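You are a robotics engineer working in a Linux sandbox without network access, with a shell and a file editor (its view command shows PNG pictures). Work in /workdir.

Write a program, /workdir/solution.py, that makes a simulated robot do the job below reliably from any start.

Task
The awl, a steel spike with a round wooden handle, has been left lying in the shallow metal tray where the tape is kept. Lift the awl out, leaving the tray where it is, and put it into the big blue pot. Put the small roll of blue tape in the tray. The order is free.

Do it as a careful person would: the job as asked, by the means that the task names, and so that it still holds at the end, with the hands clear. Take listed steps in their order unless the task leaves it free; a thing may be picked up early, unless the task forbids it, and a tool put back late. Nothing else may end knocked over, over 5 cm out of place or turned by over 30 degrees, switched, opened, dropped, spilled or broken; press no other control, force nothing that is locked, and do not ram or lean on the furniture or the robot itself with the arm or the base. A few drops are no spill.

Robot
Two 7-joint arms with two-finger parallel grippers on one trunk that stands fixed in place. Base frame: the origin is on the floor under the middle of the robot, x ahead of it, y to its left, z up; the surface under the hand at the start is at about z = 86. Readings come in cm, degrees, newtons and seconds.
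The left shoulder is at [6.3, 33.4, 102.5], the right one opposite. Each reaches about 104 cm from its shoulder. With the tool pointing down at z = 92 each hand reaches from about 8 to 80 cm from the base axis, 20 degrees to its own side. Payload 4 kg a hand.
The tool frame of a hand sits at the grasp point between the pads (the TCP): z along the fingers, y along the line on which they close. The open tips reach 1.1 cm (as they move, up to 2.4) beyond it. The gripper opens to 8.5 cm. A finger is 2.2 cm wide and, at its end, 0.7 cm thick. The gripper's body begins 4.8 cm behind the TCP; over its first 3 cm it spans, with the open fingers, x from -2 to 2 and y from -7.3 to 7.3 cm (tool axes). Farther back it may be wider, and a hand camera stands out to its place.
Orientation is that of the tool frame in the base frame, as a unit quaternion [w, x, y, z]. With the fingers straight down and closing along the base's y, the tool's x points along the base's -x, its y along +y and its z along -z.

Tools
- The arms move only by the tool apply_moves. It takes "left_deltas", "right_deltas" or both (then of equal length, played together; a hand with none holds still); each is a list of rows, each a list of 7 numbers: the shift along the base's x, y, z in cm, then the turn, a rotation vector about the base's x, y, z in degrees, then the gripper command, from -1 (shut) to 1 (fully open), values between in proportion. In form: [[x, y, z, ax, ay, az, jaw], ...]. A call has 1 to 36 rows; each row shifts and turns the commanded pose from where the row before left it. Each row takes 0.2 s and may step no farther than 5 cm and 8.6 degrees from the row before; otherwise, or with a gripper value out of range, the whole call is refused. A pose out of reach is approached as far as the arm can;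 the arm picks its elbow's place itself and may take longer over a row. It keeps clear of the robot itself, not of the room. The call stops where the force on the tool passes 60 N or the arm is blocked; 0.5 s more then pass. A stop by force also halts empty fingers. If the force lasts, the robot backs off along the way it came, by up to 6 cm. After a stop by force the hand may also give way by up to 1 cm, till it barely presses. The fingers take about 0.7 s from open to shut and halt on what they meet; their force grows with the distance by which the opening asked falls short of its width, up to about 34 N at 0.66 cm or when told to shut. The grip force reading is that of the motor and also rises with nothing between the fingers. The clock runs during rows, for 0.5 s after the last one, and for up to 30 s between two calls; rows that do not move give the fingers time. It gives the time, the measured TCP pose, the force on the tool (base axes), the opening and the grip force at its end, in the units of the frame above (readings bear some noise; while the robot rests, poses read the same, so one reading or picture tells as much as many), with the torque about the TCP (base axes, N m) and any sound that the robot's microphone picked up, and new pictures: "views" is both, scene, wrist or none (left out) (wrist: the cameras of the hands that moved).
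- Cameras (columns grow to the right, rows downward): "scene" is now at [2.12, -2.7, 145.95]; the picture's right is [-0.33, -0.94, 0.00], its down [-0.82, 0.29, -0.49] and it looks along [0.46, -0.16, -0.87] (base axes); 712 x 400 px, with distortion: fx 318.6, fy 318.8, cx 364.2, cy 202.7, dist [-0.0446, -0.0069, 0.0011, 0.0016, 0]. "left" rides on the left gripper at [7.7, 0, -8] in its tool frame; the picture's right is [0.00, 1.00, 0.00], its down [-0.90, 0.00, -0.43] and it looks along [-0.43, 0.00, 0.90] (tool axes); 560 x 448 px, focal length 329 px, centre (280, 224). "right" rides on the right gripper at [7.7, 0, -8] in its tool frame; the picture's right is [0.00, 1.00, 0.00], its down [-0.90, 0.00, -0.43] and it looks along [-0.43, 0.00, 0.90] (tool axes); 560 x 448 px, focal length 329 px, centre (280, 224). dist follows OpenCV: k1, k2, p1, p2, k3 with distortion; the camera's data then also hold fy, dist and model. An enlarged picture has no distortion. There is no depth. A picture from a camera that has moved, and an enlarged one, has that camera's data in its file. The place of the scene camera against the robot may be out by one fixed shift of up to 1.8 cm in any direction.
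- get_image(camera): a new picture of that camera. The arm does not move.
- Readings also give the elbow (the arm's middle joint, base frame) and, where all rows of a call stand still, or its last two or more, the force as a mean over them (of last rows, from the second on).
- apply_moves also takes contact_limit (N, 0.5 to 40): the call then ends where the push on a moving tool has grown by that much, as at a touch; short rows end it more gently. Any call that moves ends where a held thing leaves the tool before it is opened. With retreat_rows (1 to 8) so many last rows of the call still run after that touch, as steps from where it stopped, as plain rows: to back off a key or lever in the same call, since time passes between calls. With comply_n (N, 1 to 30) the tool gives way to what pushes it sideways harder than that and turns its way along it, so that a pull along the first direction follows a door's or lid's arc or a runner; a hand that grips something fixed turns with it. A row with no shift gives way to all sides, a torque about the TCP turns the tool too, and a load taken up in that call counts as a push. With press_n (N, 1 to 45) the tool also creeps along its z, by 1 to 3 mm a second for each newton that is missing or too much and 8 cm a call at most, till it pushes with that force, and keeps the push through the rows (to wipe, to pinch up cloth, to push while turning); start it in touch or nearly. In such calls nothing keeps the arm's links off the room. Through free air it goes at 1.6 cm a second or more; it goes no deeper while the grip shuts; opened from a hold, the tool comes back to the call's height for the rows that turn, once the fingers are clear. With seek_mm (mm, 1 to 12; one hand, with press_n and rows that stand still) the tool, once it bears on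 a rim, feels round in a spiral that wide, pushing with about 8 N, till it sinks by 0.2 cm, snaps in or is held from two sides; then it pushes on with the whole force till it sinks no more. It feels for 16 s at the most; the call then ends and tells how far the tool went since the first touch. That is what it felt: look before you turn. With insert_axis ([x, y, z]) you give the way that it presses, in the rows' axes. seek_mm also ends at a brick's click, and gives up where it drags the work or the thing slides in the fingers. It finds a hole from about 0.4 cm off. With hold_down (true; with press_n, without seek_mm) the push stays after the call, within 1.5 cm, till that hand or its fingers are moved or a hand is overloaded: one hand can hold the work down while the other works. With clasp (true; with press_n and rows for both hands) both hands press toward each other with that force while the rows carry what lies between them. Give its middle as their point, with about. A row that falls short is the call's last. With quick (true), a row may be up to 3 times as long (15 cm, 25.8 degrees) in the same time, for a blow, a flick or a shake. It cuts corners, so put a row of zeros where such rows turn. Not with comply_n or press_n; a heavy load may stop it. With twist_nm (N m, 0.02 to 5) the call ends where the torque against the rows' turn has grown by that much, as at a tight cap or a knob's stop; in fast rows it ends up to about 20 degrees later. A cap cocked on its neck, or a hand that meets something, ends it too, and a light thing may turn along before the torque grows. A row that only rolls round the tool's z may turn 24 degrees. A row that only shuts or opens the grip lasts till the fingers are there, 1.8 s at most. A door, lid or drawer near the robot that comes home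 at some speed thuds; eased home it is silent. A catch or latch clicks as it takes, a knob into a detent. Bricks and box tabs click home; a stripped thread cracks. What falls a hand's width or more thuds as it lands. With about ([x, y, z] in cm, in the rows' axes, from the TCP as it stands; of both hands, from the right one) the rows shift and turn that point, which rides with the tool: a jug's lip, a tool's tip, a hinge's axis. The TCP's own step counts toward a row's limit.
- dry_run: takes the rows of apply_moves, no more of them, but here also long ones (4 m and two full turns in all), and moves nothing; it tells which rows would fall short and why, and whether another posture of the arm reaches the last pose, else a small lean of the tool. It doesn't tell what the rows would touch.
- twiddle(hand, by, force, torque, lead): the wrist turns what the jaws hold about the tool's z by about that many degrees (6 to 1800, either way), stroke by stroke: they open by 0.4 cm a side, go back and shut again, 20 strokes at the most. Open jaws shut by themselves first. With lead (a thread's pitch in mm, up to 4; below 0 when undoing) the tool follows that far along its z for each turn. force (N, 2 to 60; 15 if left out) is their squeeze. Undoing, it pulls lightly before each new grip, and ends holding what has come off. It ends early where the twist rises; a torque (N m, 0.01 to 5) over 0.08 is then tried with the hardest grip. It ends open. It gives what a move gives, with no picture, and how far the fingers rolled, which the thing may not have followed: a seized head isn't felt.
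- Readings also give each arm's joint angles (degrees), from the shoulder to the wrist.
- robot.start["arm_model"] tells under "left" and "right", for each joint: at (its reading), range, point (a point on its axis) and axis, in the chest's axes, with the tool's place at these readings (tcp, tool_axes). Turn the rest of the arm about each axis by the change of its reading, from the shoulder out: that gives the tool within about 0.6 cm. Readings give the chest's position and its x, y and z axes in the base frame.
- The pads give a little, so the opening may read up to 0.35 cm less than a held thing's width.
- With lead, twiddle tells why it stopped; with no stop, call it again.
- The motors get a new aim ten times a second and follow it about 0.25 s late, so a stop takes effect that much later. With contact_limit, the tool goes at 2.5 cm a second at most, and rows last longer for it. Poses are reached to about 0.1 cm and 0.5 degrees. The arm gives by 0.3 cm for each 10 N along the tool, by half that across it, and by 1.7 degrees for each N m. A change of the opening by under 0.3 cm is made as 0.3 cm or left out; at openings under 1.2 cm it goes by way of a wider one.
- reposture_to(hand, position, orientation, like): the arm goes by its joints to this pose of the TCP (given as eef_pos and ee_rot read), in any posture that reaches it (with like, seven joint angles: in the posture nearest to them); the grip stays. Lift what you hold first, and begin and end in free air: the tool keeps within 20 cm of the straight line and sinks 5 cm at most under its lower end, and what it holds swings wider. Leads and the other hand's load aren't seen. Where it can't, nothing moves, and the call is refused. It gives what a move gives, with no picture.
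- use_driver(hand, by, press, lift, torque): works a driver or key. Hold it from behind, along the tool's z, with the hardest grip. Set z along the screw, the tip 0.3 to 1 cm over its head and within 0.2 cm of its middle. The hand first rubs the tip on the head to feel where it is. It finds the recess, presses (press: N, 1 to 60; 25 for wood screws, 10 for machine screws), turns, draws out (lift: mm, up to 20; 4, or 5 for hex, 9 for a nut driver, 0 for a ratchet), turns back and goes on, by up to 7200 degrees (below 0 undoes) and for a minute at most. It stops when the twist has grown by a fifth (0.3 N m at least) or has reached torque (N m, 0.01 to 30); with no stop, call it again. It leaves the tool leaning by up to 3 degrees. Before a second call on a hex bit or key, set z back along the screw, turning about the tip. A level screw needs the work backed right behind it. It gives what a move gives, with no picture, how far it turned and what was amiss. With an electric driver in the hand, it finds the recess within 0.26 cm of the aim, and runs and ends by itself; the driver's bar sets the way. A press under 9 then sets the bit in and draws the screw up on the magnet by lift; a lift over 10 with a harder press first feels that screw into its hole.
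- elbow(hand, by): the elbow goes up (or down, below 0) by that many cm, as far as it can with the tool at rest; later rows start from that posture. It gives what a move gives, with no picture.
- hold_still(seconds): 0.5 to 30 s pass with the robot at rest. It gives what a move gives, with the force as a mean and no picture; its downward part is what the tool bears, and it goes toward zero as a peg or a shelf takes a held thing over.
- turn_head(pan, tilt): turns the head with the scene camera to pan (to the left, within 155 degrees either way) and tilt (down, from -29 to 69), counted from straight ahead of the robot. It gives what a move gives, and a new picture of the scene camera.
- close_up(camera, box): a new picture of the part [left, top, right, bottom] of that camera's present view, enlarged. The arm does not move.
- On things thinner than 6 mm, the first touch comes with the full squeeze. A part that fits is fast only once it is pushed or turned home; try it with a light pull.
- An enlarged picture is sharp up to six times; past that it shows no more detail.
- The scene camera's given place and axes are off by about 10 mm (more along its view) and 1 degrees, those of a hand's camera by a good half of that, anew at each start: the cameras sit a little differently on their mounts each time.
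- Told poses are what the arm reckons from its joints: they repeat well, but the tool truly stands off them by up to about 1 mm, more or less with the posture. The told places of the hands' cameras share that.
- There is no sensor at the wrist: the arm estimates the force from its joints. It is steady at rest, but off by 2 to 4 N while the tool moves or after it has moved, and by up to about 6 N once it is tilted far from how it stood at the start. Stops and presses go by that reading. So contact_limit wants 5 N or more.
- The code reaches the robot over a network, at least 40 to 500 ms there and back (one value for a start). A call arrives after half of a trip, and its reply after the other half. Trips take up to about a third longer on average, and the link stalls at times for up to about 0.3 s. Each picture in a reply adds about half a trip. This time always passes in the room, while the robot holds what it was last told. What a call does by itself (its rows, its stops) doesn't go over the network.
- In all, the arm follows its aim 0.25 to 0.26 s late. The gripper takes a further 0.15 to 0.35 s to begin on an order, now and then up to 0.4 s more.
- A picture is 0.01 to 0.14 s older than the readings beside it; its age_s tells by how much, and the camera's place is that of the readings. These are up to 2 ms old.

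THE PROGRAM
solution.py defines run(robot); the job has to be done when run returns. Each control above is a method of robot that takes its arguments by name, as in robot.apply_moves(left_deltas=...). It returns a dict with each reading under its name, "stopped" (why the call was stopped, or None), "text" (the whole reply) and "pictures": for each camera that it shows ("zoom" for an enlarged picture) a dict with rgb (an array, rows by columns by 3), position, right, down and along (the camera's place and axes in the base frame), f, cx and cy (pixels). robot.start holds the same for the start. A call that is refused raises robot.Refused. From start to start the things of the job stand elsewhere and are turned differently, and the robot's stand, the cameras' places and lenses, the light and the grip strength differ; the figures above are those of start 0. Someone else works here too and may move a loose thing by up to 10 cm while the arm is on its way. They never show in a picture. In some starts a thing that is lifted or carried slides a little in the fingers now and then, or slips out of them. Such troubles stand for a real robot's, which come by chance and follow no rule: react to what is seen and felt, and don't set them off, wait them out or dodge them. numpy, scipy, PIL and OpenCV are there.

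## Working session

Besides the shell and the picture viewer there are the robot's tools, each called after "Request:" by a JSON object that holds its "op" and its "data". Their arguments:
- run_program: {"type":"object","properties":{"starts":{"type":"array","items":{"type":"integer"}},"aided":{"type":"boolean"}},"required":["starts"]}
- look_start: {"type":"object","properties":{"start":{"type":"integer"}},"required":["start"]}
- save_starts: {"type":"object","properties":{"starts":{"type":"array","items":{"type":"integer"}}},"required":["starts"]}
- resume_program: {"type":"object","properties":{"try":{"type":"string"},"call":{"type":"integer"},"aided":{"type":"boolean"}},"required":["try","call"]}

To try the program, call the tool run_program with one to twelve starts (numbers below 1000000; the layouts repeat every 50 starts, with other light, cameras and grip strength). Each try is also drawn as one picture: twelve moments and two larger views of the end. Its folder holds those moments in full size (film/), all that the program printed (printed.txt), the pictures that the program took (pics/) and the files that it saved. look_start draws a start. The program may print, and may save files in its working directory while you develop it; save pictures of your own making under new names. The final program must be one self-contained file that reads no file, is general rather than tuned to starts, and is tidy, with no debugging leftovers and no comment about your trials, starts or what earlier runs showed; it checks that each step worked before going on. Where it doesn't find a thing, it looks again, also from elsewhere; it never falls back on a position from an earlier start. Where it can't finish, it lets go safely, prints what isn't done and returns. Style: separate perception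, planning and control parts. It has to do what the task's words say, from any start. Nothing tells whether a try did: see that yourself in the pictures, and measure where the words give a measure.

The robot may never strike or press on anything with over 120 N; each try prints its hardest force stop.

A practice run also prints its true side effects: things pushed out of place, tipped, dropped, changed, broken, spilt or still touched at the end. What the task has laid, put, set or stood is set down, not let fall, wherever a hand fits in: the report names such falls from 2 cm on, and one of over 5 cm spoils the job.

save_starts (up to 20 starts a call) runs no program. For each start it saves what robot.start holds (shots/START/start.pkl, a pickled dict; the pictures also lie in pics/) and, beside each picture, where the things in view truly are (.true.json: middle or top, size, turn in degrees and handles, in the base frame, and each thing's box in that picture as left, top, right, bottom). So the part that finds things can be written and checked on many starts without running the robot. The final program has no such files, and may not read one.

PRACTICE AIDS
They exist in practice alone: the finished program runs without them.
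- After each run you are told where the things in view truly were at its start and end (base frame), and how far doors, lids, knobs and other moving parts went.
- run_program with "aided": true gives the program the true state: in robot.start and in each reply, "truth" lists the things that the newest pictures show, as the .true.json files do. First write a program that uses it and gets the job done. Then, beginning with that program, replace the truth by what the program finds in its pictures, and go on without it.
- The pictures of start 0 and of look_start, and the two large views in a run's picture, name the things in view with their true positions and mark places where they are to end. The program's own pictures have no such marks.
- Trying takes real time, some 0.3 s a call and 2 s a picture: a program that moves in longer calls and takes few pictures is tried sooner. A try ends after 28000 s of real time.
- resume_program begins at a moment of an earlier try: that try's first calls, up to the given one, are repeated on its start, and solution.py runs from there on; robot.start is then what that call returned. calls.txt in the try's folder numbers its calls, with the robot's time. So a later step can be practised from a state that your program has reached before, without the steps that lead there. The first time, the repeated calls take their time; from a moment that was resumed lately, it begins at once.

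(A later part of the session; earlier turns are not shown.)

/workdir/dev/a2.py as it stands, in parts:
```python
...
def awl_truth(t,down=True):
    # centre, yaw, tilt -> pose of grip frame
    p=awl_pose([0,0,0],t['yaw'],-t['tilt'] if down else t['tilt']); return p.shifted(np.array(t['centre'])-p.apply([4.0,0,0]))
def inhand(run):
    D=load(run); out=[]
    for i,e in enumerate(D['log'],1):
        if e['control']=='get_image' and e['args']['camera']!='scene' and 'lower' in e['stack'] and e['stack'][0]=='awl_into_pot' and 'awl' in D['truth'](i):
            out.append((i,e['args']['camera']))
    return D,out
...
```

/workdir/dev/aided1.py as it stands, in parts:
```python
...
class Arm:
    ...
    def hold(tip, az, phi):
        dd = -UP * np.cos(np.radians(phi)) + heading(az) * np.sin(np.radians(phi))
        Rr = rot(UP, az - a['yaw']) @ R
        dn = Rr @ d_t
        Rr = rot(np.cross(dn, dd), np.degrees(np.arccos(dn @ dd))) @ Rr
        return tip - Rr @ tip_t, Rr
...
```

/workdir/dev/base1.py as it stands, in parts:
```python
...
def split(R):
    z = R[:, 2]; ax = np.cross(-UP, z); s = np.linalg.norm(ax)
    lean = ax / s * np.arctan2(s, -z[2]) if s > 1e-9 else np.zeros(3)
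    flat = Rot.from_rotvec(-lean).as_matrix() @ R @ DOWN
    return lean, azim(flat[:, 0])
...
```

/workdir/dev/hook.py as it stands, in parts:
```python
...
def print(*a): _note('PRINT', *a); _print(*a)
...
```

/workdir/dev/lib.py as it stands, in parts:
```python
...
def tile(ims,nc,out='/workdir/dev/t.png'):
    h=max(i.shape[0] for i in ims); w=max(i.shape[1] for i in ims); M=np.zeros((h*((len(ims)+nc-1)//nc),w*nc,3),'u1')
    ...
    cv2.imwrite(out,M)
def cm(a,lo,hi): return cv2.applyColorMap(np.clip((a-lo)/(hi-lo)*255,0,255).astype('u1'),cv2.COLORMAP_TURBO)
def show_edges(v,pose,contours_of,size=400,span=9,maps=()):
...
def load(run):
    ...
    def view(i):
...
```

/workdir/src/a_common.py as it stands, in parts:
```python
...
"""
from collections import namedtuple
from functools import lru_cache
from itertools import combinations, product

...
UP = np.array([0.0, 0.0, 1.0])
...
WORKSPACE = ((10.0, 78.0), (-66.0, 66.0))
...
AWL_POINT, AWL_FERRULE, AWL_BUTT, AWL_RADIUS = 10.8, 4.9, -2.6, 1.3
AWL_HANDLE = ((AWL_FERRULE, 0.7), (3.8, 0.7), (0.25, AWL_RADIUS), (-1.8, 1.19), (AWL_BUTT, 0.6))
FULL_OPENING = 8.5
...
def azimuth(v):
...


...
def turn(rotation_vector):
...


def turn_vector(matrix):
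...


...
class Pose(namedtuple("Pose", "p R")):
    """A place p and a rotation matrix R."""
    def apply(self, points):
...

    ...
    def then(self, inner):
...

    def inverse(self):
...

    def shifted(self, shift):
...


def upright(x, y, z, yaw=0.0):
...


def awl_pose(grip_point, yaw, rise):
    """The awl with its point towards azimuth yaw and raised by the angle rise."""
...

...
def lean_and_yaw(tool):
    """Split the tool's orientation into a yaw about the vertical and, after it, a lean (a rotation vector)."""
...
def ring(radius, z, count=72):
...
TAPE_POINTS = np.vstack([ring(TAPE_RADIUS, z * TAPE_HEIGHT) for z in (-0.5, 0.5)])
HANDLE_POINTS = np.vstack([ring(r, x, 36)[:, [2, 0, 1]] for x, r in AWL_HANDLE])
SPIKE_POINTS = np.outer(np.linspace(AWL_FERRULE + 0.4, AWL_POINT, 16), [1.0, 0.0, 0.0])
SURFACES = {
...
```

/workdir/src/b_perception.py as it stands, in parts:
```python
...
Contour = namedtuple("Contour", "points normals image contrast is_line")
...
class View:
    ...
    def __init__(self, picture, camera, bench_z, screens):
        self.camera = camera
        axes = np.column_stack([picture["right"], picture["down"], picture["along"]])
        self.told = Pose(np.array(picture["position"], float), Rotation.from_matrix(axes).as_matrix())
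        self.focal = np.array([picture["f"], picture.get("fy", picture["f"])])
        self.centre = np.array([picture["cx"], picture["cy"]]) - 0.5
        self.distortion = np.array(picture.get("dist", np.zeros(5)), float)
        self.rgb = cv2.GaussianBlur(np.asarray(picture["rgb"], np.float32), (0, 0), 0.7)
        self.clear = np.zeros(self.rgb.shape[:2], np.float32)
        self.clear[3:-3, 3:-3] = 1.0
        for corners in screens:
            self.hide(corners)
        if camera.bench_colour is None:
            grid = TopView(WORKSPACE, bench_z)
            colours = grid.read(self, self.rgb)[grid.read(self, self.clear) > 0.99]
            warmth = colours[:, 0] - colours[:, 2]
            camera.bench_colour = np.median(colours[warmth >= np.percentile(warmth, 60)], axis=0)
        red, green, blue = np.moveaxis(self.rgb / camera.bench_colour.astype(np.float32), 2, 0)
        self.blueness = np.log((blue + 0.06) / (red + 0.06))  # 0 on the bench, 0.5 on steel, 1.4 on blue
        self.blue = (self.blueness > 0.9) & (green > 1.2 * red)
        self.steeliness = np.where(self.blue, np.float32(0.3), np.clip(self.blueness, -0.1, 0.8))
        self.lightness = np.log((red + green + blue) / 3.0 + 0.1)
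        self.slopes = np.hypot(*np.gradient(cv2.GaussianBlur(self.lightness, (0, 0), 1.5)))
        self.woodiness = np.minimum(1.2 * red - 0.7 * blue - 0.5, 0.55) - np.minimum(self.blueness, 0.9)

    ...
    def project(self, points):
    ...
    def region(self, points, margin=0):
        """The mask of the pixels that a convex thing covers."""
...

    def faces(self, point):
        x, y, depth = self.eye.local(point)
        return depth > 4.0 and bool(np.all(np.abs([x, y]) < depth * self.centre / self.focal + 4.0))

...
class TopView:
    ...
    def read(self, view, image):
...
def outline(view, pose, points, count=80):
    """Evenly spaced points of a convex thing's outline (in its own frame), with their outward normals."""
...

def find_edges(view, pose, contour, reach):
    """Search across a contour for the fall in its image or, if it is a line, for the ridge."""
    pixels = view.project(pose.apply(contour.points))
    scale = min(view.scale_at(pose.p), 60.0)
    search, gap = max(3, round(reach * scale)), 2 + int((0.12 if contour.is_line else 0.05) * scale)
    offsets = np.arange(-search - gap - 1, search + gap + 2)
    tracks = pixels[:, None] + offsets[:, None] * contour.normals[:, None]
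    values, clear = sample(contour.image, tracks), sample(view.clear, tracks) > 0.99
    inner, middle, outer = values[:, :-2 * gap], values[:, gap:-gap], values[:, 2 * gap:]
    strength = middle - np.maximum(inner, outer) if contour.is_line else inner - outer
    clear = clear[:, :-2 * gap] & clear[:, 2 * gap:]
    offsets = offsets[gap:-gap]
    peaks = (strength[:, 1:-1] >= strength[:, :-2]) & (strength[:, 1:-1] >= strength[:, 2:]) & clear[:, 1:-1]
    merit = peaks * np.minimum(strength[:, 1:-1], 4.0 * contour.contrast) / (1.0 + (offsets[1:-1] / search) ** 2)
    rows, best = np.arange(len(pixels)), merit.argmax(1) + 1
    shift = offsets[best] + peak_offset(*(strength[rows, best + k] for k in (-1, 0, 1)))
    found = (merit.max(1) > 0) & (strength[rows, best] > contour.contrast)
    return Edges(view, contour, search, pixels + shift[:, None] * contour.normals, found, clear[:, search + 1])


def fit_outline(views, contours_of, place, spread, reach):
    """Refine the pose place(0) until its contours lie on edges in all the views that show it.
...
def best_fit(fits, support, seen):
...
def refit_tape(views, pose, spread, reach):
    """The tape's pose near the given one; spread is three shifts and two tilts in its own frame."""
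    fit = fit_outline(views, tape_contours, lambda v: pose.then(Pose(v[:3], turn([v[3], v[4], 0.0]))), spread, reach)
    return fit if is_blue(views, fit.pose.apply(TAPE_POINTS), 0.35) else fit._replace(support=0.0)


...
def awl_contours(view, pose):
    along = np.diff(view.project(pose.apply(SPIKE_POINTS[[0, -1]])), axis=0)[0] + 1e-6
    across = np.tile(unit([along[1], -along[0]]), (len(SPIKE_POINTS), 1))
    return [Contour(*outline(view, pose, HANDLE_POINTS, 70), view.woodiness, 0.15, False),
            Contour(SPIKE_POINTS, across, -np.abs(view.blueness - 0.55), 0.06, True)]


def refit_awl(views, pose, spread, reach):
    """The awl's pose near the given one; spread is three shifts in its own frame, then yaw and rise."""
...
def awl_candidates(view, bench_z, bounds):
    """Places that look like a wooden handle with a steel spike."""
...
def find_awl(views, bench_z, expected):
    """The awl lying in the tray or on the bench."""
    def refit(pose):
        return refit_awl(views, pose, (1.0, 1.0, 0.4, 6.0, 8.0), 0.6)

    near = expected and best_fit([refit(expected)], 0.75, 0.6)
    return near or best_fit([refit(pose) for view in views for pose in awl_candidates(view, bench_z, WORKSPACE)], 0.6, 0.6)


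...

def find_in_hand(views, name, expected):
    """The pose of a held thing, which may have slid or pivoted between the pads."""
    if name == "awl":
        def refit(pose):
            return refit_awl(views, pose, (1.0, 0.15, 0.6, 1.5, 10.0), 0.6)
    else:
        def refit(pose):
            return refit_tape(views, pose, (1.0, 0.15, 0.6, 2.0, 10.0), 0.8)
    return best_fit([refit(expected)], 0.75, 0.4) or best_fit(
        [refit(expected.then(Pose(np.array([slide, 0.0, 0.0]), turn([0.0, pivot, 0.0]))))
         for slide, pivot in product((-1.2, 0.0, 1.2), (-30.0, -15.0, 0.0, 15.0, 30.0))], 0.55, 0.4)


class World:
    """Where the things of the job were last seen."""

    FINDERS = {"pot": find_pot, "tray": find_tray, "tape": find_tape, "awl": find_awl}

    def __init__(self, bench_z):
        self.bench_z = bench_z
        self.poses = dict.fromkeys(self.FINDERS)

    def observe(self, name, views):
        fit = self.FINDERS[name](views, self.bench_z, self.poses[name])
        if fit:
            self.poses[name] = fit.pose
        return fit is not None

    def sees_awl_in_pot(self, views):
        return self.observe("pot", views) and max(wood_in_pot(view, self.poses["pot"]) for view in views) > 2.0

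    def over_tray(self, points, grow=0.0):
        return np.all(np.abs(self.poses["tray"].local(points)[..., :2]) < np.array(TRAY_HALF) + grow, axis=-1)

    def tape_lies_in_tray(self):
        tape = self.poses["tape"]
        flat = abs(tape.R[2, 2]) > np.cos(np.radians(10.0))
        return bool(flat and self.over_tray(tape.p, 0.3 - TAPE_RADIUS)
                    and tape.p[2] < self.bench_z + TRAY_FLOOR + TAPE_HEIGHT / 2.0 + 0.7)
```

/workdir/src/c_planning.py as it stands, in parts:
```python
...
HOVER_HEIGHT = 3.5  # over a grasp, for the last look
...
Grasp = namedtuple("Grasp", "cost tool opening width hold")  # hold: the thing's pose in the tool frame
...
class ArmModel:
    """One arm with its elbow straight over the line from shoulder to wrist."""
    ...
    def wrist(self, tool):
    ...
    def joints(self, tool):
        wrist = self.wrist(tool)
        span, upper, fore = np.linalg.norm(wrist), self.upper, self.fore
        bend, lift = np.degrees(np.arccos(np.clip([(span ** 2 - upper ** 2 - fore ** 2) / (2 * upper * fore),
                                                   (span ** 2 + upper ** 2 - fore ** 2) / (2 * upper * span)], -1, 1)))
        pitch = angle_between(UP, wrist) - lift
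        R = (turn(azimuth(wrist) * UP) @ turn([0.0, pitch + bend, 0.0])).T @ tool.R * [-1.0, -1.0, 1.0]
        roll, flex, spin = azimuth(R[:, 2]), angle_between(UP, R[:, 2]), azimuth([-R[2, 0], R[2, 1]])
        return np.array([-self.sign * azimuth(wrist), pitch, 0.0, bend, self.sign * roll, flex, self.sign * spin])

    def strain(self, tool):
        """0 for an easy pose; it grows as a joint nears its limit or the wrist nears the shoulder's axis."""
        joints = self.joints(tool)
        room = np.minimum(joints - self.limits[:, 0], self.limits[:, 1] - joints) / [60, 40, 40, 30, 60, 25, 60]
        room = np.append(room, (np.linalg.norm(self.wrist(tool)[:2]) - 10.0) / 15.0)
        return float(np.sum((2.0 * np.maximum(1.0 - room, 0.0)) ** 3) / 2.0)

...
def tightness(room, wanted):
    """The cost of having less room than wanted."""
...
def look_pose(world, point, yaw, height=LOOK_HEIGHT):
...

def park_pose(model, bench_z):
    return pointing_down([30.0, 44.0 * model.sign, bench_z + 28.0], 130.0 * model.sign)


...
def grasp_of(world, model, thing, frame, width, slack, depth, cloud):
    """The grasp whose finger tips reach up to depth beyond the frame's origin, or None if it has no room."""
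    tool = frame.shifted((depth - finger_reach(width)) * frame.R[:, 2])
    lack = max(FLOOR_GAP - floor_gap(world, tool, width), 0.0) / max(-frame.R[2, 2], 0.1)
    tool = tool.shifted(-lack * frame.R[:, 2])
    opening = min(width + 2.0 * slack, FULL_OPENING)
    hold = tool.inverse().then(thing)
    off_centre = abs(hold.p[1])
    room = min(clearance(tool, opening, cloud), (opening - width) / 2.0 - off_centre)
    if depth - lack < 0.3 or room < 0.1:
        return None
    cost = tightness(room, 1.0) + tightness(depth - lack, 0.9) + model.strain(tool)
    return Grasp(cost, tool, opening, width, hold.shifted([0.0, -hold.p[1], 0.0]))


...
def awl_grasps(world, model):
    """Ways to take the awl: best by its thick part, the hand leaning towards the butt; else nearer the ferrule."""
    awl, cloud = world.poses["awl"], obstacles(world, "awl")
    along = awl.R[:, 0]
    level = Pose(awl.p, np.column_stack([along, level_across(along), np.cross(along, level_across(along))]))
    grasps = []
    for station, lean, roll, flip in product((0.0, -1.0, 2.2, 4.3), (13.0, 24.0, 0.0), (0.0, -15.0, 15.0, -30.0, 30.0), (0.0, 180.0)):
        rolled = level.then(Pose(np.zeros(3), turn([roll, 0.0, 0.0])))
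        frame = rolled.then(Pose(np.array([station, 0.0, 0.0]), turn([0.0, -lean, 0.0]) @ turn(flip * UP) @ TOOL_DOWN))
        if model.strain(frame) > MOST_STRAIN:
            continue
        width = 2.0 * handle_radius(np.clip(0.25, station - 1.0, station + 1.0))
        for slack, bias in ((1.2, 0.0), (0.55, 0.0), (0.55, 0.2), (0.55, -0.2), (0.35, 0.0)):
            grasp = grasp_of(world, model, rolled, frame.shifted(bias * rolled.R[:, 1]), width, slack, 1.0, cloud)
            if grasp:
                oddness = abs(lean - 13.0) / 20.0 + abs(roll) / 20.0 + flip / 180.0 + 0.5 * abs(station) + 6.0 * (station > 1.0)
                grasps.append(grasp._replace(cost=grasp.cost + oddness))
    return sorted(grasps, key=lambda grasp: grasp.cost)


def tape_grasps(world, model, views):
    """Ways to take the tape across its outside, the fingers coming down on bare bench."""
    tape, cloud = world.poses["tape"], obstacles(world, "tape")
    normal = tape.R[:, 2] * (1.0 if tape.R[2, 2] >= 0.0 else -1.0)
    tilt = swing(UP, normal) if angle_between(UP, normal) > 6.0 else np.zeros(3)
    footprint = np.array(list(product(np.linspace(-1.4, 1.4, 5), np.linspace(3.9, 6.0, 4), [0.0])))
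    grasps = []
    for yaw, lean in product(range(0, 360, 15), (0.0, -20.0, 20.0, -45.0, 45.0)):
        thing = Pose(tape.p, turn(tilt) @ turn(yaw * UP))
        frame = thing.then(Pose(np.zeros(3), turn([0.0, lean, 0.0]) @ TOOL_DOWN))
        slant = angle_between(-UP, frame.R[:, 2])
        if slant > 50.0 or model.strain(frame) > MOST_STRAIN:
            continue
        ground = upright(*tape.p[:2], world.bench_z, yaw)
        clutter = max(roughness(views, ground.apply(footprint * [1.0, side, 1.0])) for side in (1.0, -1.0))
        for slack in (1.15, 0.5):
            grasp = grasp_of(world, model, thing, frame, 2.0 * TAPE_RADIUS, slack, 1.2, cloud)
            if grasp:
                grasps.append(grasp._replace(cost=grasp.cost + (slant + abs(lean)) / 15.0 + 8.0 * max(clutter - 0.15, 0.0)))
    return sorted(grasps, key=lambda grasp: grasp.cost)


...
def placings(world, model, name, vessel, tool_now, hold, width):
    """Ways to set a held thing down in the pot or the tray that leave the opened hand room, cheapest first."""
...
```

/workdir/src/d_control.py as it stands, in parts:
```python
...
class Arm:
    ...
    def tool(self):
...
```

View /workdir/dev/t.png

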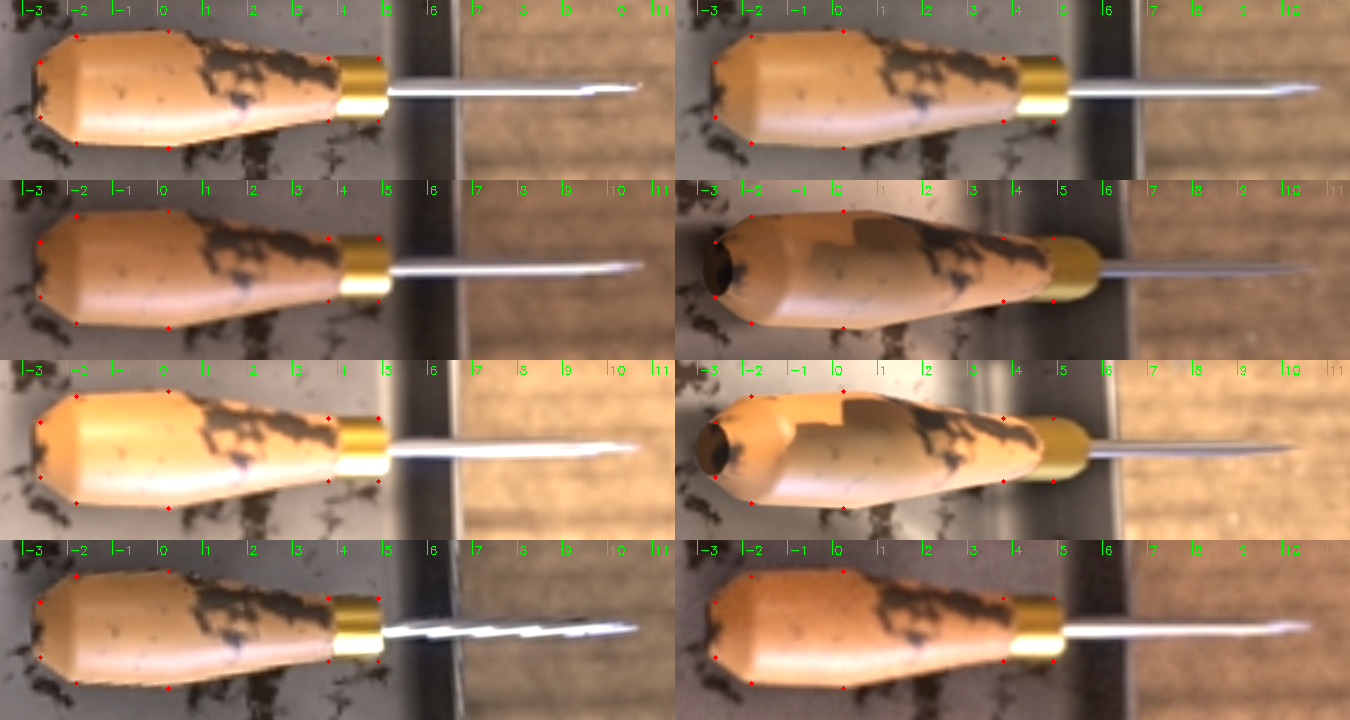

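```bash
cd /workdir && cat > dev/a4.py <<'EOF'
exec(open('/workdir/dev/a2.py').read().split("if __name__")[0])
import copy
WOOD=np.vstack([ring(r,x,36)[:,[2,0,1]] for x,r in ((3.8,0.66),(0.25,1.3),(-1.8,1.19),(-2.6,0.6))])
FER=np.vstack([ring(0.68,x,36)[:,[2,0,1]] for x in (3.8,4.9)])
def union_outline(view,pose,parts,counts):
    hulls=[cv2.convexHull(view.project(pose.apply(p)).astype(np.float32)) for p in parts]
    P,N=[],[]
    for k,(p,c) in enumerate(zip(parts,counts)):
        pts,nor=outline(view,pose,p,c); u=view.project(pose.apply(pts))
        keep=np.array([all(cv2.pointPolygonTest(h,tuple(map(float,q)),False)<0 for j,h in enumerate(hulls) if j!=k) for q in u])
        P.append(pts[keep]); N.append(nor[keep])
    return np.vstack(P),np.vstack(N)
old=awl_contours
def new(view,pose):
    return [Contour(*union_outline(view,pose,(WOOD,FER),(64,20)),view.woodiness,0.15,False),old(view,pose)[1]]
def bare(v):
    w=copy.copy(v); w.clear=np.zeros_like(v.clear); w.clear[3:-3,3:-3]=1; return w
if __name__=='__main__':
  rng=np.random.default_rng(0); res={}
  data=[]
  for run in sorted(glob.glob('/workdir/runs/008_*')):
    run=run.split('/')[-1]; D,L=inhand(run)
    for i,s in L: data.append((run,i,D['view'](i-1),D['view'](i),awl_truth(D['truth'](i)['awl'])))
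  for name,con,mk,spread in (('old',old,lambda h,w:[h,w],(1,.15,.6,1.5,10)),('new',new,lambda h,w:[h,w],(1,.15,.6,1.5,10)),('new bare',new,lambda h,w:[bare(w)],(1,.15,.6,1.5,10)),('new bare+h',new,lambda h,w:[h,bare(w)],(1,.15,.6,1.5,10)),
      ('new bare tight',new,lambda h,w:[bare(w)],(.6,.15,.15,1.5,8)),('new tight',new,lambda h,w:[w],(.6,.15,.15,1.5,8))):
    awl_contours=con; rng=np.random.default_rng(0)
    for pert in (0,1):
      E=[]
      for run,i,h,w,P in data:
        for rep in range(1+2*pert):
          st=P.then(awl_pose(pert*rng.normal(size=3)*[.5,.05,.2],0,pert*rng.normal()*6))
          f=refit_awl(mk(h,w),st,spread,0.6); e=P.inverse().then(f.pose)
          E.append([*e.p,*(e.apply([10.8,0,0])-[10.8,0,0]),f.support])
      E=np.array(E); print('%-16s'%name,pert,'mean',E.mean(0),'sd',E.std(0),'maxtip',np.abs(E[:,3:6]).max(0))
EOF
python3 dev/a4.py
```

```text
old              0 mean [ 0.34 -0.04 -0.52  0.32 -0.03  0.15  0.77] sd [0.14 0.03 0.17 0.14 0.06 0.14 0.07] maxtip [0.69 0.16 0.39]
old              1 mean [ 0.53 -0.04 -0.58  0.5  -0.05 -0.08  0.68] sd [0.54 0.04 0.24 0.55 0.09 0.61 0.15] maxtip [2.12 0.39 3.06]
new              0 mean [-0.09 -0.03 -0.12 -0.09 -0.03  0.12  0.84] sd [0.1  0.04 0.11 0.1  0.06 0.14 0.05] maxtip [0.25 0.16 0.4 ]
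new              1 mean [ 0.18 -0.03 -0.25  0.15 -0.05 -0.03  0.74] sd [0.61 0.04 0.29 0.6  0.11 0.74 0.18] maxtip [1.88 0.59 3.02]
new bare         0 mean [-0.08 -0.03 -0.13 -0.08 -0.03  0.12  0.9 ] sd [0.09 0.04 0.11 0.09 0.06 0.15 0.03] maxtip [0.25 0.16 0.41]
new bare         1 mean [-0.   -0.03 -0.15 -0.01 -0.04  0.03  0.87] sd [0.26 0.04 0.12 0.26 0.08 0.3  0.08] maxtip [1.1  0.35 1.3 ]
new bare+h       0 mean [-0.08 -0.03 -0.13 -0.08 -0.03  0.12  0.85] sd [0.09 0.04 0.11 0.09 0.06 0.14 0.04] maxtip [0.23 0.16 0.4 ]
new bare+h       1 mean [ 0.   -0.03 -0.16  0.   -0.04  0.05  0.83] sd [0.27 0.04 0.13 0.27 0.08 0.29 0.1 ] maxtip [1.12 0.32 1.28]
new bare tight   0 mean [-0.14 -0.03 -0.07 -0.14 -0.03  0.1   0.9 ] sd [0.07 0.04 0.06 0.07 0.06 0.16 0.03] maxtip [0.28 0.15 0.41]
new bare tight   1 mean [-0.06 -0.03 -0.1  -0.06 -0.03  0.02  0.87] sd [0.2  0.04 0.14 0.2  0.07 0.31 0.09] maxtip [0.75 0.35 1.3 ]
new tight        0 mean [-0.17 -0.03 -0.04 -0.17 -0.03  0.1   0.9 ] sd [0.08 0.05 0.03 0.08 0.06 0.16 0.03] maxtip [0.32 0.15 0.42]
new tight        1 mean [-0.02 -0.02 -0.09 -0.04 -0.05 -0.12  0.82] sd [0.41 0.06 0.17 0.41 0.12 0.66 0.16] maxtip [1.98 0.6  3.11]
```

```bash
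cd /workdir && python3 dev/show.py 008_start7 16 100 | grep -v "find pot\|find tray" | cut -c1-150 | sed 's/F\[.*q\[[^]]*\]//' | head -90; for s in 0 6; do python3 dev/show.py 008_start$s 50 100 | grep "tape" | cut -c1-130; echo; done
```

```text
       find tape 1 ([43.59, 37.92, 87.03], 'x', [0.0, -0.01, 1.0], 's1.00 v1.00') 0.0s
18 apply_mov search_awl>look_down_at>bring_up>travel>move t25.8 r [ 25.3 -10.9 109. ] w8.53  
19 look right [awl [44.6, 2.0, 88.1] -91.0 11] [pot [37.6, -27.3, 91.0] -129.0 0] [tape [43.6, 37.8, 86.9] -166.0 0] [tray [44.0, 5.0, 87.1] -90.0 0]
       find awl 1 None 1.2s
21 apply_mov search_awl>look_down_at>bring_up>travel>move t30.1 r [ 44.1   5.  109. ] w8.53  
22 look right
       find awl 1 ([44.59, 6.11, 87.79], 'x', [-0.02, -1.0, 0.07], 's0.95 v1.00') 1.3s
24 apply_mov take>close_in>bring_up>travel>move t33.4 r [ 44.4   6.5 103. ] w8.53  
25 look scene
26 look right
       find awl 2 ([44.58, 6.2, 88.06], 'x', [-0.02, -1.0, 0.07], 's0.81 v1.00') 0.0s
28 apply_mov take>close_in>move t36.3 r [44.4  6.6 92.8] w3.73  
29 look scene
30 look right
       find awl 2 ([44.58, 6.22, 87.8], 'x', [-0.02, -0.99, 0.1], 's0.83 v1.00') 0.0s
31 apply_mov take>move t37.6 r [44.4  6.6 92.3] w3.73  
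32 apply_mov take>feel_towards t39.8 r [44.4  6.7 89.3] w3.73  
33 apply_mov take>set_opening t41.5 r [44.4  6.7 89.3] w2.57  
34 apply_mov take>move t43.6 r [44.5  6.6 94. ] w2.57  
36 apply_mov set_down>move t49.0 r [ 37.5 -25.2 107.2] w2.57  
37 look scene [awl [37.5, -26.9, 102.5] -88.0 53]
38 look right
       in hand awl ([37.49, -26.83, 102.24], 'shift', [0.56, -0.08, -0.65], 'turn', [0.0, -3.0, 2.0], 's0.79 v0.69')
39 apply_mov set_down>lower>move t50.5 r [ 37.8 -25.5 107.1] w2.57  
40 apply_mov set_down>lower>feel_towards t54.4 r [ 37.7 -25.5 100.7] w2.57  
41 look scene [awl [37.6, -27.0, 96.0] -91.0 55]
42 look right [awl [37.6, -27.0, 96.1] -91.0 55]
       in hand awl ([37.58, -26.96, 95.62], 'shift', [0.11, -0.03, -0.03], 'turn', [-0.0, -0.0, -0.0], 's0.75 v0.69')
43 apply_mov set_down>lower>move t56.1 r [ 37.8 -25.4 100.7] w2.57  
44 apply_mov set_down>lower>feel_towards t58.5 r [ 37.8 -25.5  97.4] w2.57  
45 apply_mov set_down>release>set_opening t60.1 r [ 37.7 -25.4  97.4] w3.59  
46 apply_mov set_down>move t61.2 r [ 37.7 -27.5  99.7] w3.59  
47 apply_mov look_down_at>bring_up>travel>rise>move t63.6 r [ 37.8 -27.5 103. ] w3.59  
49 apply_mov look_down_at>bring_up>travel>move t65.3 r [ 37.5 -27.2 109. ] w8.53  
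50 look right [awl [37.7, -27.3, 91.2] -86.0 45] [pot [37.6, -27.4, 91.0] -129.0 0]
52 apply_mov survey>park>travel>move t67.5 r [ 30.  -44.1 114. ] w8.53  
53 look scene
       find tape 1 ([43.59, 37.92, 87.03], 'x', [0.0, -0.01, 1.0], 's1.00 v1.00') 0.0s
       find awl 1 ([25.43, -10.81, 87.6], 'x', [-0.01, 1.0, 0.03], 's0.63 v1.00') 1.3s
55 apply_mov take>close_in>bring_up>travel>move t71.8 l [ 43.5  38.  103. ] w8.53  
56 look scene
57 look left
       find tape 2 ([43.58, 37.85, 87.06], 'x', [0.02, -0.02, 1.0], 's1.00 v1.00') 0.1s
59 apply_mov take>close_in>move t74.9 l [43.7 37.7 91.5] w8.53  
60 look scene
61 look left
       find tape 2 ([43.57, 37.85, 87.01], 'x', [0.0, -0.0, 1.0], 's0.97 v1.00') 0.1s
62 apply_mov take>move t76.2 l [43.5 37.9 91. ] w8.53  
63 apply_mov take>feel_towards t78.4 l [43.6 37.8 88. ] w8.53  
64 apply_mov take>set_opening t80.8 l [43.6 37.9 88. ] w6.21  
65 apply_mov take>move t82.3 l [43.6 37.9 92.9] w6.21  
67 apply_mov set_down>move t87.1 l [44.   5.1 92.6] w6.21  
68 look scene [tape [44.1, 5.1, 91.5] -122.0 1]
69 look left
       in hand tape ([44.03, 5.16, 91.52], 'shift', [0.0, -0.03, -0.12], 'turn', [1.0, -0.0, 0.0], 's0.93 v0.80')
70 apply_mov set_down>lower>move t88.4 l [43.9  5.  92.7] w6.21  
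71 apply_mov set_down>lower>feel_towards t91.2 l [44.   5.  88.5] w6.21  
72 apply_mov set_down>release>set_opening t93.5 l [44.   5.  88.5] w7.29  
73 apply_mov set_down>move t94.7 l [43.9  5.  91.3] w7.29  
74 apply_mov survey>park>travel>rise>move t96.9 l [ 43.9   5.  103. ] w7.29  
76 apply_mov survey>park>travel>move t99.8 l [ 30.  44. 114.] w8.53  
77 look scene [tape [44.0, 5.0, 87.3] -122.0 0]
       find tape 1 None 0.2s
78 look 
       find tape 1 None 0.2s
79 look 
80 look 
       find tape 1 None 0.2s
81 look 
83 apply_mov survey>search>look_down_at>bring_up>travel>move t109.5 r [ 33. -12. 109.] w8.53  
84 look right
       find tape 1 None 0.0s
86 apply_mov survey>search>look_down_at>bring_up>travel>move t112.3 r [ 52.9 -12.  109.2] w8.53  
87 look right
       find tape 1 None 0.1s
89 apply_mov survey>search>look_down_at>bring_up>travel>move t115.7 r [ 33.2 -36.  108.9] w8.53  
90 look right
       find tape 1 None 0.0s
92 apply_mov survey>search>look_down_at>bring_up>travel>move t118.4 r [ 52.9 -36.1 109. ] w8.53  
93 look right
       find tape 1 None 0.0s
95 apply_mov survey>search>look_down_at>bring_up>park>travel>move t121.5 r [ 30.1 -44.  114. ] w8.53  
97 apply_mov survey>search>look_down_at>bring_up>travel>move t124.2 l [ 33.  12. 109.] w8.53  
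98 look left
       find tape 1 ([44.05, 5.04, 87.4], 'x', [-0.01, -0.0, 1.0], 's0.91 v1.00') 0.0s
100 apply_mov park>travel>move t127.2 l [ 29.9  44.1 114. ] w8.53  
       PRINT Done: the awl is in the pot and the tape lies in the tray.
       find tape 1 ([33.83, 27.62, 87.1], 'x', [0.02, 0.0, 1.0], 's1.00 v1.00') 0.0s
53 look scene [awl [39.9, -41.8, 91.2] -101.0 45] [pot [39.8, -41.9, 91.0] 35.0 0] [tape [33.8, 27.6, 86.9] 28.0 0] [tray [39.0, 1
       find tape 2 ([33.81, 27.61, 87.12], 'x', [0.03, -0.0, 1.0], 's0.99 v1.00') 0.1s
57 look scene [tape [38.8, 31.1, 87.0] 29.0 0]
58 look left [tape [41.9, 33.3, 86.9] 29.0 0]
       find tape 2 ([41.9, 33.3, 87.01], 'x', [0.01, -0.0, 1.0], 's1.00 v0.48') 0.1s
       find tape 2 ([41.91, 33.32, 87.11], 'x', [0.02, 0.0, 1.0], 's1.00 v1.00') 0.1s
       find tape 2 ([41.89, 33.31, 87.04], 'x', [0.0, 0.0, 1.0], 's0.99 v1.00') 0.1s
74 look scene [tape [38.9, 10.0, 91.6] 14.0 0]
75 look left [tape [38.9, 10.0, 91.7] 14.0 0]
       in hand tape ([38.8, 10.04, 91.7], 'shift', [0.06, -0.01, -0.11], 'turn', [0.0, -1.0, -0.0], 's1.00 v0.80')
83 look scene [tape [38.8, 10.1, 87.3] 14.0 0]
       find tape 1 ([39.25, 10.17, 86.93], 'x', [-0.05, 0.0, 1.0], 's0.93 v1.00') 0.0s
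       PRINT Done: the awl is in the pot and the tape lies in the tray.

       find tape 1 ([39.96, 35.29, 86.94], 'x', [-0.02, -0.03, 1.0], 's1.00 v1.00') 0.0s
53 look scene [awl [43.3, -16.7, 91.2] -88.0 45] [pot [43.4, -16.8, 91.0] 23.0 0] [tape [40.0, 35.3, 86.9] 50.0 0] [tray [44.0, 5.
       find tape 2 ([40.0, 35.33, 86.91], 'x', [0.01, -0.03, 1.0], 's1.00 v1.00') 0.1s
57 look scene [tape [42.6, 40.9, 86.9] 50.0 0]
       find tape 2 ([42.62, 40.88, 86.89], 'x', [-0.0, -0.0, 1.0], 's1.00 v0.78') 0.0s
       find tape 2 ([42.59, 40.89, 86.93], 'x', [0.01, -0.02, 1.0], 's1.00 v1.00') 0.1s
       find tape 2 ([42.62, 40.87, 86.94], 'x', [0.0, -0.0, 1.0], 's0.99 v1.00') 0.1s
74 look scene [tape [44.0, 5.1, 91.7] 110.0 0]
       in hand tape ([43.96, 5.12, 91.58], 'shift', [0.11, -0.06, -0.12], 'turn', [0.0, -1.0, -0.0], 's0.96 v0.79')
83 look scene [tape [44.0, 4.9, 87.3] 109.0 0]
       find tape 1 ([44.39, 4.98, 86.75], 'x', [-0.04, -0.01, 1.0], 's0.90 v1.00') 0.0s
       PRINT Done: the awl is in the pot and the tape lies in the tray.
```

```bash
cd /workdir && cat > dev/a5.py <<'EOF'
exec(open('/workdir/dev/lib.py').read())
np.set_printoptions(suppress=True,precision=1,linewidth=200)
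D=load('008_start8'); m=ArmModel(D['start'],'left'); print(m.limits.tolist(),m.upper,m.fore,m.hand,m.shoulder)
w=World(86.0); w.poses.update(pot=upright(24.8,-38.7,86),tray=upright(34,0,86,90),tape=upright(26.55,31.5,86.95))
v=D['view'](50)
for s in ('left','right'):
    m=ArmModel(D['start'],s)
    for g in tape_grasps(w,m,[v])[:4]:
        pl=placings(w,m,'tape','tray',g.tool,g.hold,g.width)
        print(s,round(g.cost,2),round(m.strain(g.tool),2),m.joints(g.tool),g.tool.R[:,2],round(lean_and_yaw(g.tool)[1]),pl and round(pl[0].cost,2))
EOF
python3 dev/a5.py
```

```text
[[-175.0, 175.0], [-126.0, 126.0], [-175.0, 175.0], [2.0, 145.0], [-175.0, 175.0], [-117.0, 117.0], [-175.0, 175.0]] 42.07373765188922 31.440003180661417 30.950025848131375 [  6.   33.  102.5]
left 2.86 2.76 [  4.2   3.    0.  141.2   0.   35.8 100.8] [ 0.  0. -1.] 75 0.11
left 2.86 2.76 [  4.2   3.    0.  141.2   0.   35.8  25.8] [ 0.  0. -1.] 150 0.11
left 2.86 2.76 [  4.2   3.    0.  141.2   0.   35.8  10.8] [ 0.  0. -1.] 165 0.11
left 2.86 2.76 [  4.2   3.    0.  141.2   0.   35.8  -4.2] [ 0.  0. -1.] 180 0.11
right 0.11 0.0 [ 72.3  60.3   0.   37.7  -0.   82.  107.7] [ 0.  0. -1.] 0 0.11
right 0.11 0.0 [  72.3   60.3    0.    37.7   -0.    82.  -102.3] [ 0.  0. -1.] 150 0.11
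right 0.11 0.0 [ 72.3  60.3   0.   37.7  -0.   82.  -87.3] [ 0.  0. -1.] 165 0.11
right 0.11 0.0 [ 72.3  60.3   0.   37.7  -0.   82.  -72.3] [ 0.  0. -1.] 180 0.11
```

```bash
cd /workdir && cat > dev/a6.py <<'EOF'
exec(open('/workdir/dev/lib.py').read())
np.set_printoptions(suppress=True,precision=2,linewidth=200)
ims=[]
for run in sorted(glob.glob('/workdir/runs/008_*')):
    run=run.split('/')[-1]; D=load(run)
    k=[i for i,e in enumerate(D['log'],1) if e['control']=='get_image' and e['stack'][:2]==['tape_into_tray','survey'] and e['args']['camera']=='scene']
    if run.endswith('8'): continue
    i=k[1]; v=D['view'](i); t=D['truth'](i)['insulating tape']; P=upright(*t['centre'])
    f=fit_outline([v],tape_contours,lambda x:P.then(Pose(x[:3],turn([x[3],x[4],0]))),(2,2,.4,4,4),1.5)
    m=v.region(P.apply(TAPE_POINTS)); print(run,f.pose.p-P.p,round(f.support,2),'blue',v.blue[m].mean().round(2),np.percentile(v.blueness[m],[25,50,75]))
    ims+=show_edges(v,P,tape_contours,size=260,span=7,maps=[cm(v.blueness,0,1.6)])
tile(ims,4)
EOF
python3 dev/a6.py
```

```text
008_start0 [ 0.29  0.02 -0.11] 0.93 blue 0.38 [0.44 0.74 0.97]
008_start1 [ 0.17 -0.06 -0.07] 0.83 blue 0.24 [0.44 0.71 0.89]
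008_start2 [ 0.21 -0.   -0.11] 0.91 blue 0.41 [0.37 0.78 1.01]
008_start3 [ 0.21  0.07 -0.1 ] 0.88 blue 0.44 [0.43 0.81 1.04]
008_start4 [ 0.21 -0.07 -0.26] 0.82 blue 0.24 [0.44 0.71 0.9 ]
008_start6 [ 0.11  0.04 -0.14] 0.9 blue 0.38 [0.42 0.75 0.98]
008_start7 [ 0.19  0.01 -0.1 ] 0.73 blue 0.17 [0.45 0.7  0.86]
```

View /workdir/dev/t.png

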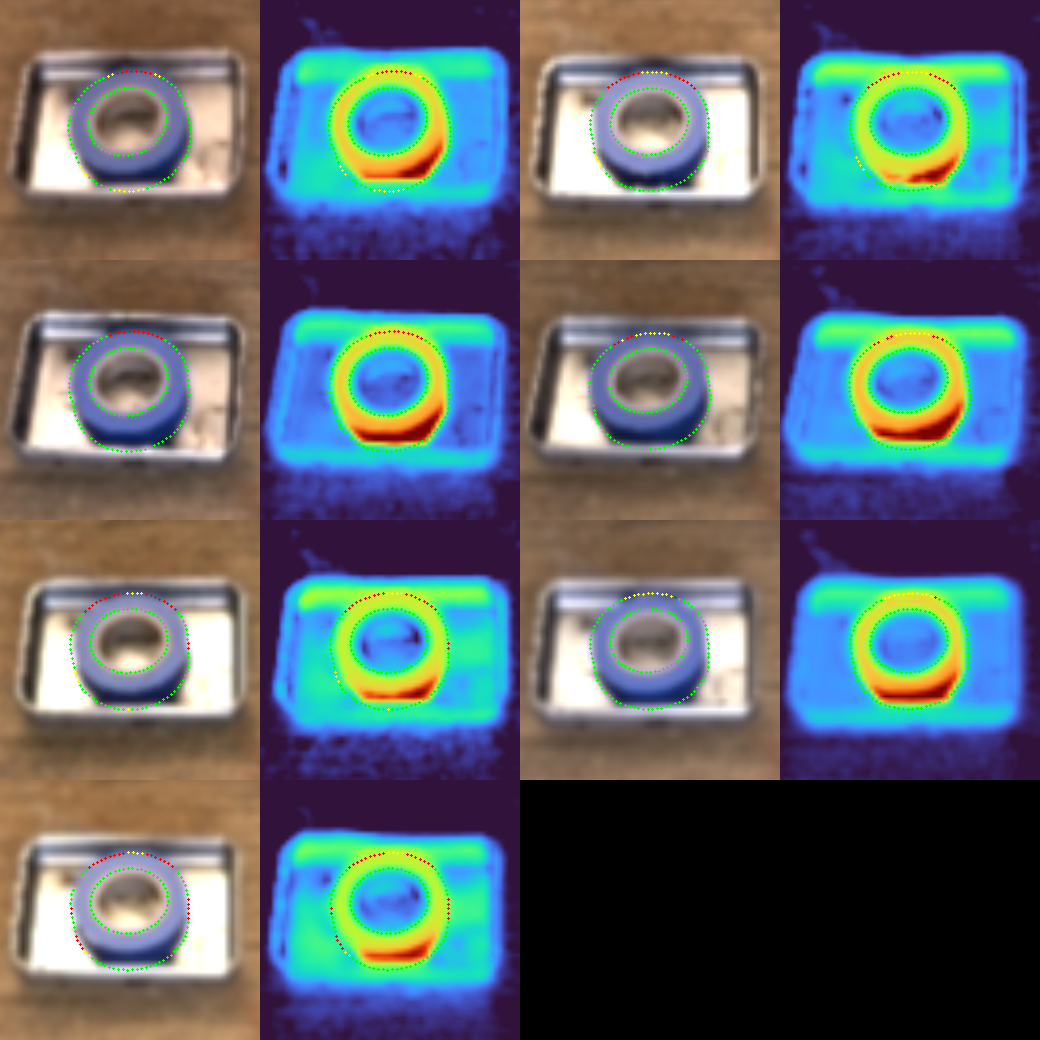

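```bash
cd /workdir && cp -r src src_v1 && python3 - <<'EOF'
import re
def sub(f,a,b,n=1):
    s=open(f).read(); assert s.count(a)>=1,(f,a); assert n==0 or s.count(a)==n,(f,a,s.count(a)); open(f,'w').write(s.replace(a,b))
A,B,C,D,E=['src/'+x for x in ('a_common.py','b_perception.py','c_planning.py','d_control.py','e_job.py')]
sub(A,"from collections import namedtuple\n","from collections import namedtuple\nfrom copy import copy\n")
sub(A,"AWL_HANDLE = ((AWL_FERRULE, 0.7), (3.8, 0.7), (0.25, AWL_RADIUS), (-1.8, 1.19), (AWL_BUTT, 0.6))",
      "AWL_HANDLE = ((AWL_FERRULE, 0.68), (3.8, 0.68), (0.25, AWL_RADIUS), (-1.8, 1.19), (AWL_BUTT, 0.6))  # x, radius")
sub(A,"SPIKE_POINTS =","FERRULE_POINTS, WOOD_POINTS = HANDLE_POINTS[:72], HANDLE_POINTS[36:]\nSPIKE_POINTS =")
# views
sub(B,"""        self.clear = np.zeros(self.rgb.shape[:2], np.float32)
        self.clear[3:-3, 3:-3] = 1.0
        for corners""","""        self.frame = np.pad(np.ones(np.subtract(self.rgb.shape[:2], 6), np.float32), 3)
        self.clear = self.frame.copy()
        for corners""")
sub(B,"""    def faces(self, point):""","""    def unscreened(self):
        \"\"\"This view with nothing hidden, for a thing that lies in front of the screens.\"\"\"
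        view = copy(self)
        view.clear = self.frame
        return view

    def faces(self, point):""")
sub(B,"""def find_edges(view""","""def joint_outline(view, pose, pieces, counts):
    \"\"\"The outline of a thing that is made of convex pieces.\"\"\"
    hulls = [cv2.convexHull(view.project(pose.apply(piece)).astype(np.float32)) for piece in pieces]
    kept = []
    for own, piece, count in zip(hulls, pieces, counts):
        points, normals = outline(view, pose, piece, count)
        outer = [all(hull is own or cv2.pointPolygonTest(hull, pixel, False) < 0 for hull in hulls)
                 for pixel in view.project(pose.apply(points)).tolist()]
        kept.append((points[outer], normals[outer]))
    return [np.vstack(column) for column in zip(*kept)]


def find_edges(view""")
sub(B,"Contour(*outline(view, pose, HANDLE_POINTS, 70), view.woodiness, 0.15, False)","Contour(*joint_outline(view, pose, (WOOD_POINTS, FERRULE_POINTS), (64, 20)), view.woodiness, 0.15, False)")
sub(B,"fit.pose.apply(TAPE_POINTS), 0.35)","fit.pose.apply(TAPE_POINTS), 0.15)")
sub(B,"awl_candidates(view, bench_z, WORKSPACE)], 0.6, 0.6)","awl_candidates(view, bench_z, WORKSPACE)], 0.7, 0.6)")
s=open(B).read(); i=s.index("def find_in_hand"); j=s.index("class World")
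s=s[:i]+'''def find_in_hand(view, name, expected):
    """The pose of a held thing, which may have slid or pivoted between the pads."""
    def refit(slide, pivot):
        guess = expected.then(Pose(np.array([slide, 0.0, 0.0]), turn([0.0, pivot, 0.0])))
        if name == "awl":
            return refit_awl([view.unscreened()], guess, (0.6, 0.15, 0.2, 1.5, 8.0), 0.6)
        return refit_tape([view], guess, (1.0, 0.15, 0.6, 2.0, 10.0), 0.8)

    return best_fit([refit(0.0, 0.0)], 0.85, 0.4) or best_fit(
        [refit(*start) for start in product((0.0, -1.0, 1.0), (0.0, -12.0, 12.0, -25.0, 25.0, -40.0, 40.0))], 0.6, 0.4)


'''+s[j:]
open(B,'w').write(s)
# planning
sub(C,"""        room = np.append(room, (np.linalg.norm(self.wrist(tool)[:2]) - 10.0) / 15.0)
""","""        wrist = self.wrist(tool)
        room = np.append(room, [(np.linalg.norm(wrist[:2]) - 10.0) / 15.0,
                                (self.upper + self.fore - np.linalg.norm(wrist)) / 3.0])
""")
sub(C,'''"""0 for an easy pose; it grows as a joint nears its limit or the wrist nears the shoulder's axis."""''','''"""0 for an easy pose; it grows as a joint nears its limit, or the wrist the shoulder's axis or full reach."""''')
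sub(C,"""def park_pose(""",'''def approach(world, grasp):
    """The two poses over a grasp from which the thing is looked at."""
    return [look_pose(world, grasp.tool.p, lean_and_yaw(grasp.tool)[1]), grasp.tool.shifted(HOVER_HEIGHT * UP)]


def park_pose(''')
sub(C,"rolled.R[:, 1]), width, slack, 1.0, cloud)","rolled.R[:, 1]), width, slack, 1.3, cloud)")
sub(C,"product(range(0, 360, 15), (0.0, -20.0, 20.0, -45.0, 45.0))","product(range(0, 360, 15), (0.0, -10.0, 10.0, -25.0, 25.0, -45.0, 45.0))")
sub(C,"""    cost = tightness(room, 1.0) + tightness(depth - lack, 0.9) + model.strain(tool)
    return Grasp(cost, tool, opening, width, hold.shifted([0.0, -hold.p[1], 0.0]))""","""    cost = tightness(room, 1.0) + tightness(depth - lack, 0.9) + max(map(model.strain, [*approach(world, tool), tool]))
    return Grasp(cost, tool, opening, width, hold.shifted([0.0, -hold.p[1], 0.0]))""")
sub(C,'''def approach(world, grasp):
    """The two poses over a grasp from which the thing is looked at."""
    return [look_pose(world, grasp.tool.p, lean_and_yaw(grasp.tool)[1]), grasp.tool.shifted(HOVER_HEIGHT * UP)]''','''def approach(world, tool):
    """The two poses over a grasp from which the thing is looked at."""
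    return [look_pose(world, tool.p, lean_and_yaw(tool)[1]), tool.shifted(HOVER_HEIGHT * UP)]''')
EOF
cat > dev/a7.py <<'EOF'
exec(open('/workdir/dev/a2.py').read().split("if __name__")[0])
rng=np.random.default_rng(0)
def tape_truth(t,P): return Pose(np.array(t['centre']),turn(azimuth(P.R[:,0]*-1)*UP))
R={'awl':[],'tape':[]}
for run in sorted(glob.glob('/workdir/runs/008_*')):
    run=run.split('/')[-1]; D=load(run)
    for i,e in enumerate(D['log'],1):
        if e['control']=='get_image' and e['args']['camera']!='scene' and 'lower' in e['stack']:
            name='awl' if e['stack'][0]=='awl_into_pot' else 'tape'; T=D['truth'](i); v=D['view'](i)
            P=awl_truth(T['awl']) if name=='awl' else tape_truth(T['insulating tape'],D['tool'](i,e['args']['camera']))
            for pert in (0,1,1,2,2):
                st=P.then(awl_pose(pert*rng.normal(size=3)*[.4,.03,.12],0,pert*rng.normal()*8))
                t=time.time(); f=find_in_hand(v,name,st); t=time.time()-t
                if f is None: print('none',run,i,name,pert); continue
                d=P.inverse().then(f.pose); R[name].append([pert,*d.p,turn_vector(d.R)[1],f.support,t])
for n,E in R.items():
    E=np.array(E)
    for p in (0,1,2): F=E[E[:,0]==p,1:]; print(n,p,'mean',F.mean(0),'sd',F.std(0),'max',np.abs(F).max(0))
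EOF
python3 dev/a7.py; python3 dev/a5.py
```

```text
awl 0 mean [-0.1  -0.03 -0.11 -1.12  0.9   0.04] sd [0.09 0.04 0.09 0.61 0.03 0.08] max [0.25 0.11 0.36 2.12 0.96 0.26]
awl 1 mean [-0.1  -0.03 -0.11 -1.13  0.9   0.05] sd [0.09 0.04 0.09 0.64 0.03 0.09] max [0.27 0.11 0.35 2.3  0.96 0.26]
awl 2 mean [-0.08 -0.03 -0.13 -1.35  0.9   0.1 ] sd [0.13 0.04 0.14 0.71 0.03 0.12] max [0.36 0.11 0.43 3.03 0.95 0.26]
tape 0 mean [ 0.08 -0.01 -0.07 -0.54  0.99  0.01] sd [0.05 0.04 0.12 0.27 0.01 0.  ] max [0.14 0.06 0.34 0.88 1.   0.01]
tape 1 mean [ 0.08 -0.01 -0.07 -0.55  1.    0.01] sd [0.05 0.04 0.12 0.28 0.01 0.  ] max [0.14 0.06 0.34 0.9  1.   0.01]
tape 2 mean [ 0.08 -0.01 -0.08 -0.57  1.    0.04] sd [0.05 0.04 0.12 0.31 0.01 0.08] max [0.14 0.06 0.34 1.05 1.   0.23]
[[-175.0, 175.0], [-126.0, 126.0], [-175.0, 175.0], [2.0, 145.0], [-175.0, 175.0], [-117.0, 117.0], [-175.0, 175.0]] 42.07373765188922 31.440003180661417 30.950025848131375 [  6.   33.  102.5]
left 2.68 0.89 [  3.3  10.1   0.  133.2  -0.8  46.7  -2.7] [-0.2  0.  -1. ] 180 0.11
left 2.7 0.9 [  6.5  10.1   0.  133.3   2.   46.6   7. ] [-0.2  0.  -1. ] 165 0.11
left 2.78 0.99 [  9.6   9.7   0.  133.8   4.8  46.   16.7] [-0.2  0.1 -1. ] 150 0.11
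left 2.86 2.76 [  4.2   3.    0.  141.2   0.   35.8 100.8] [ 0.  0. -1.] 75 0.11
right 18.48 0.0 [ 72.3  60.3   0.   37.7  -0.   82.  107.7] [ 0.  0. -1.] 0 0.11
right 18.48 0.0 [  72.3   60.3    0.    37.7   -0.    82.  -102.3] [ 0.  0. -1.] 150 0.11
right 18.48 0.0 [ 72.3  60.3   0.   37.7  -0.   82.  -87.3] [ 0.  0. -1.] 165 0.11
right 18.48 0.0 [ 72.3  60.3   0.   37.7  -0.   82.  -72.3] [ 0.  0. -1.] 180 0.11
```

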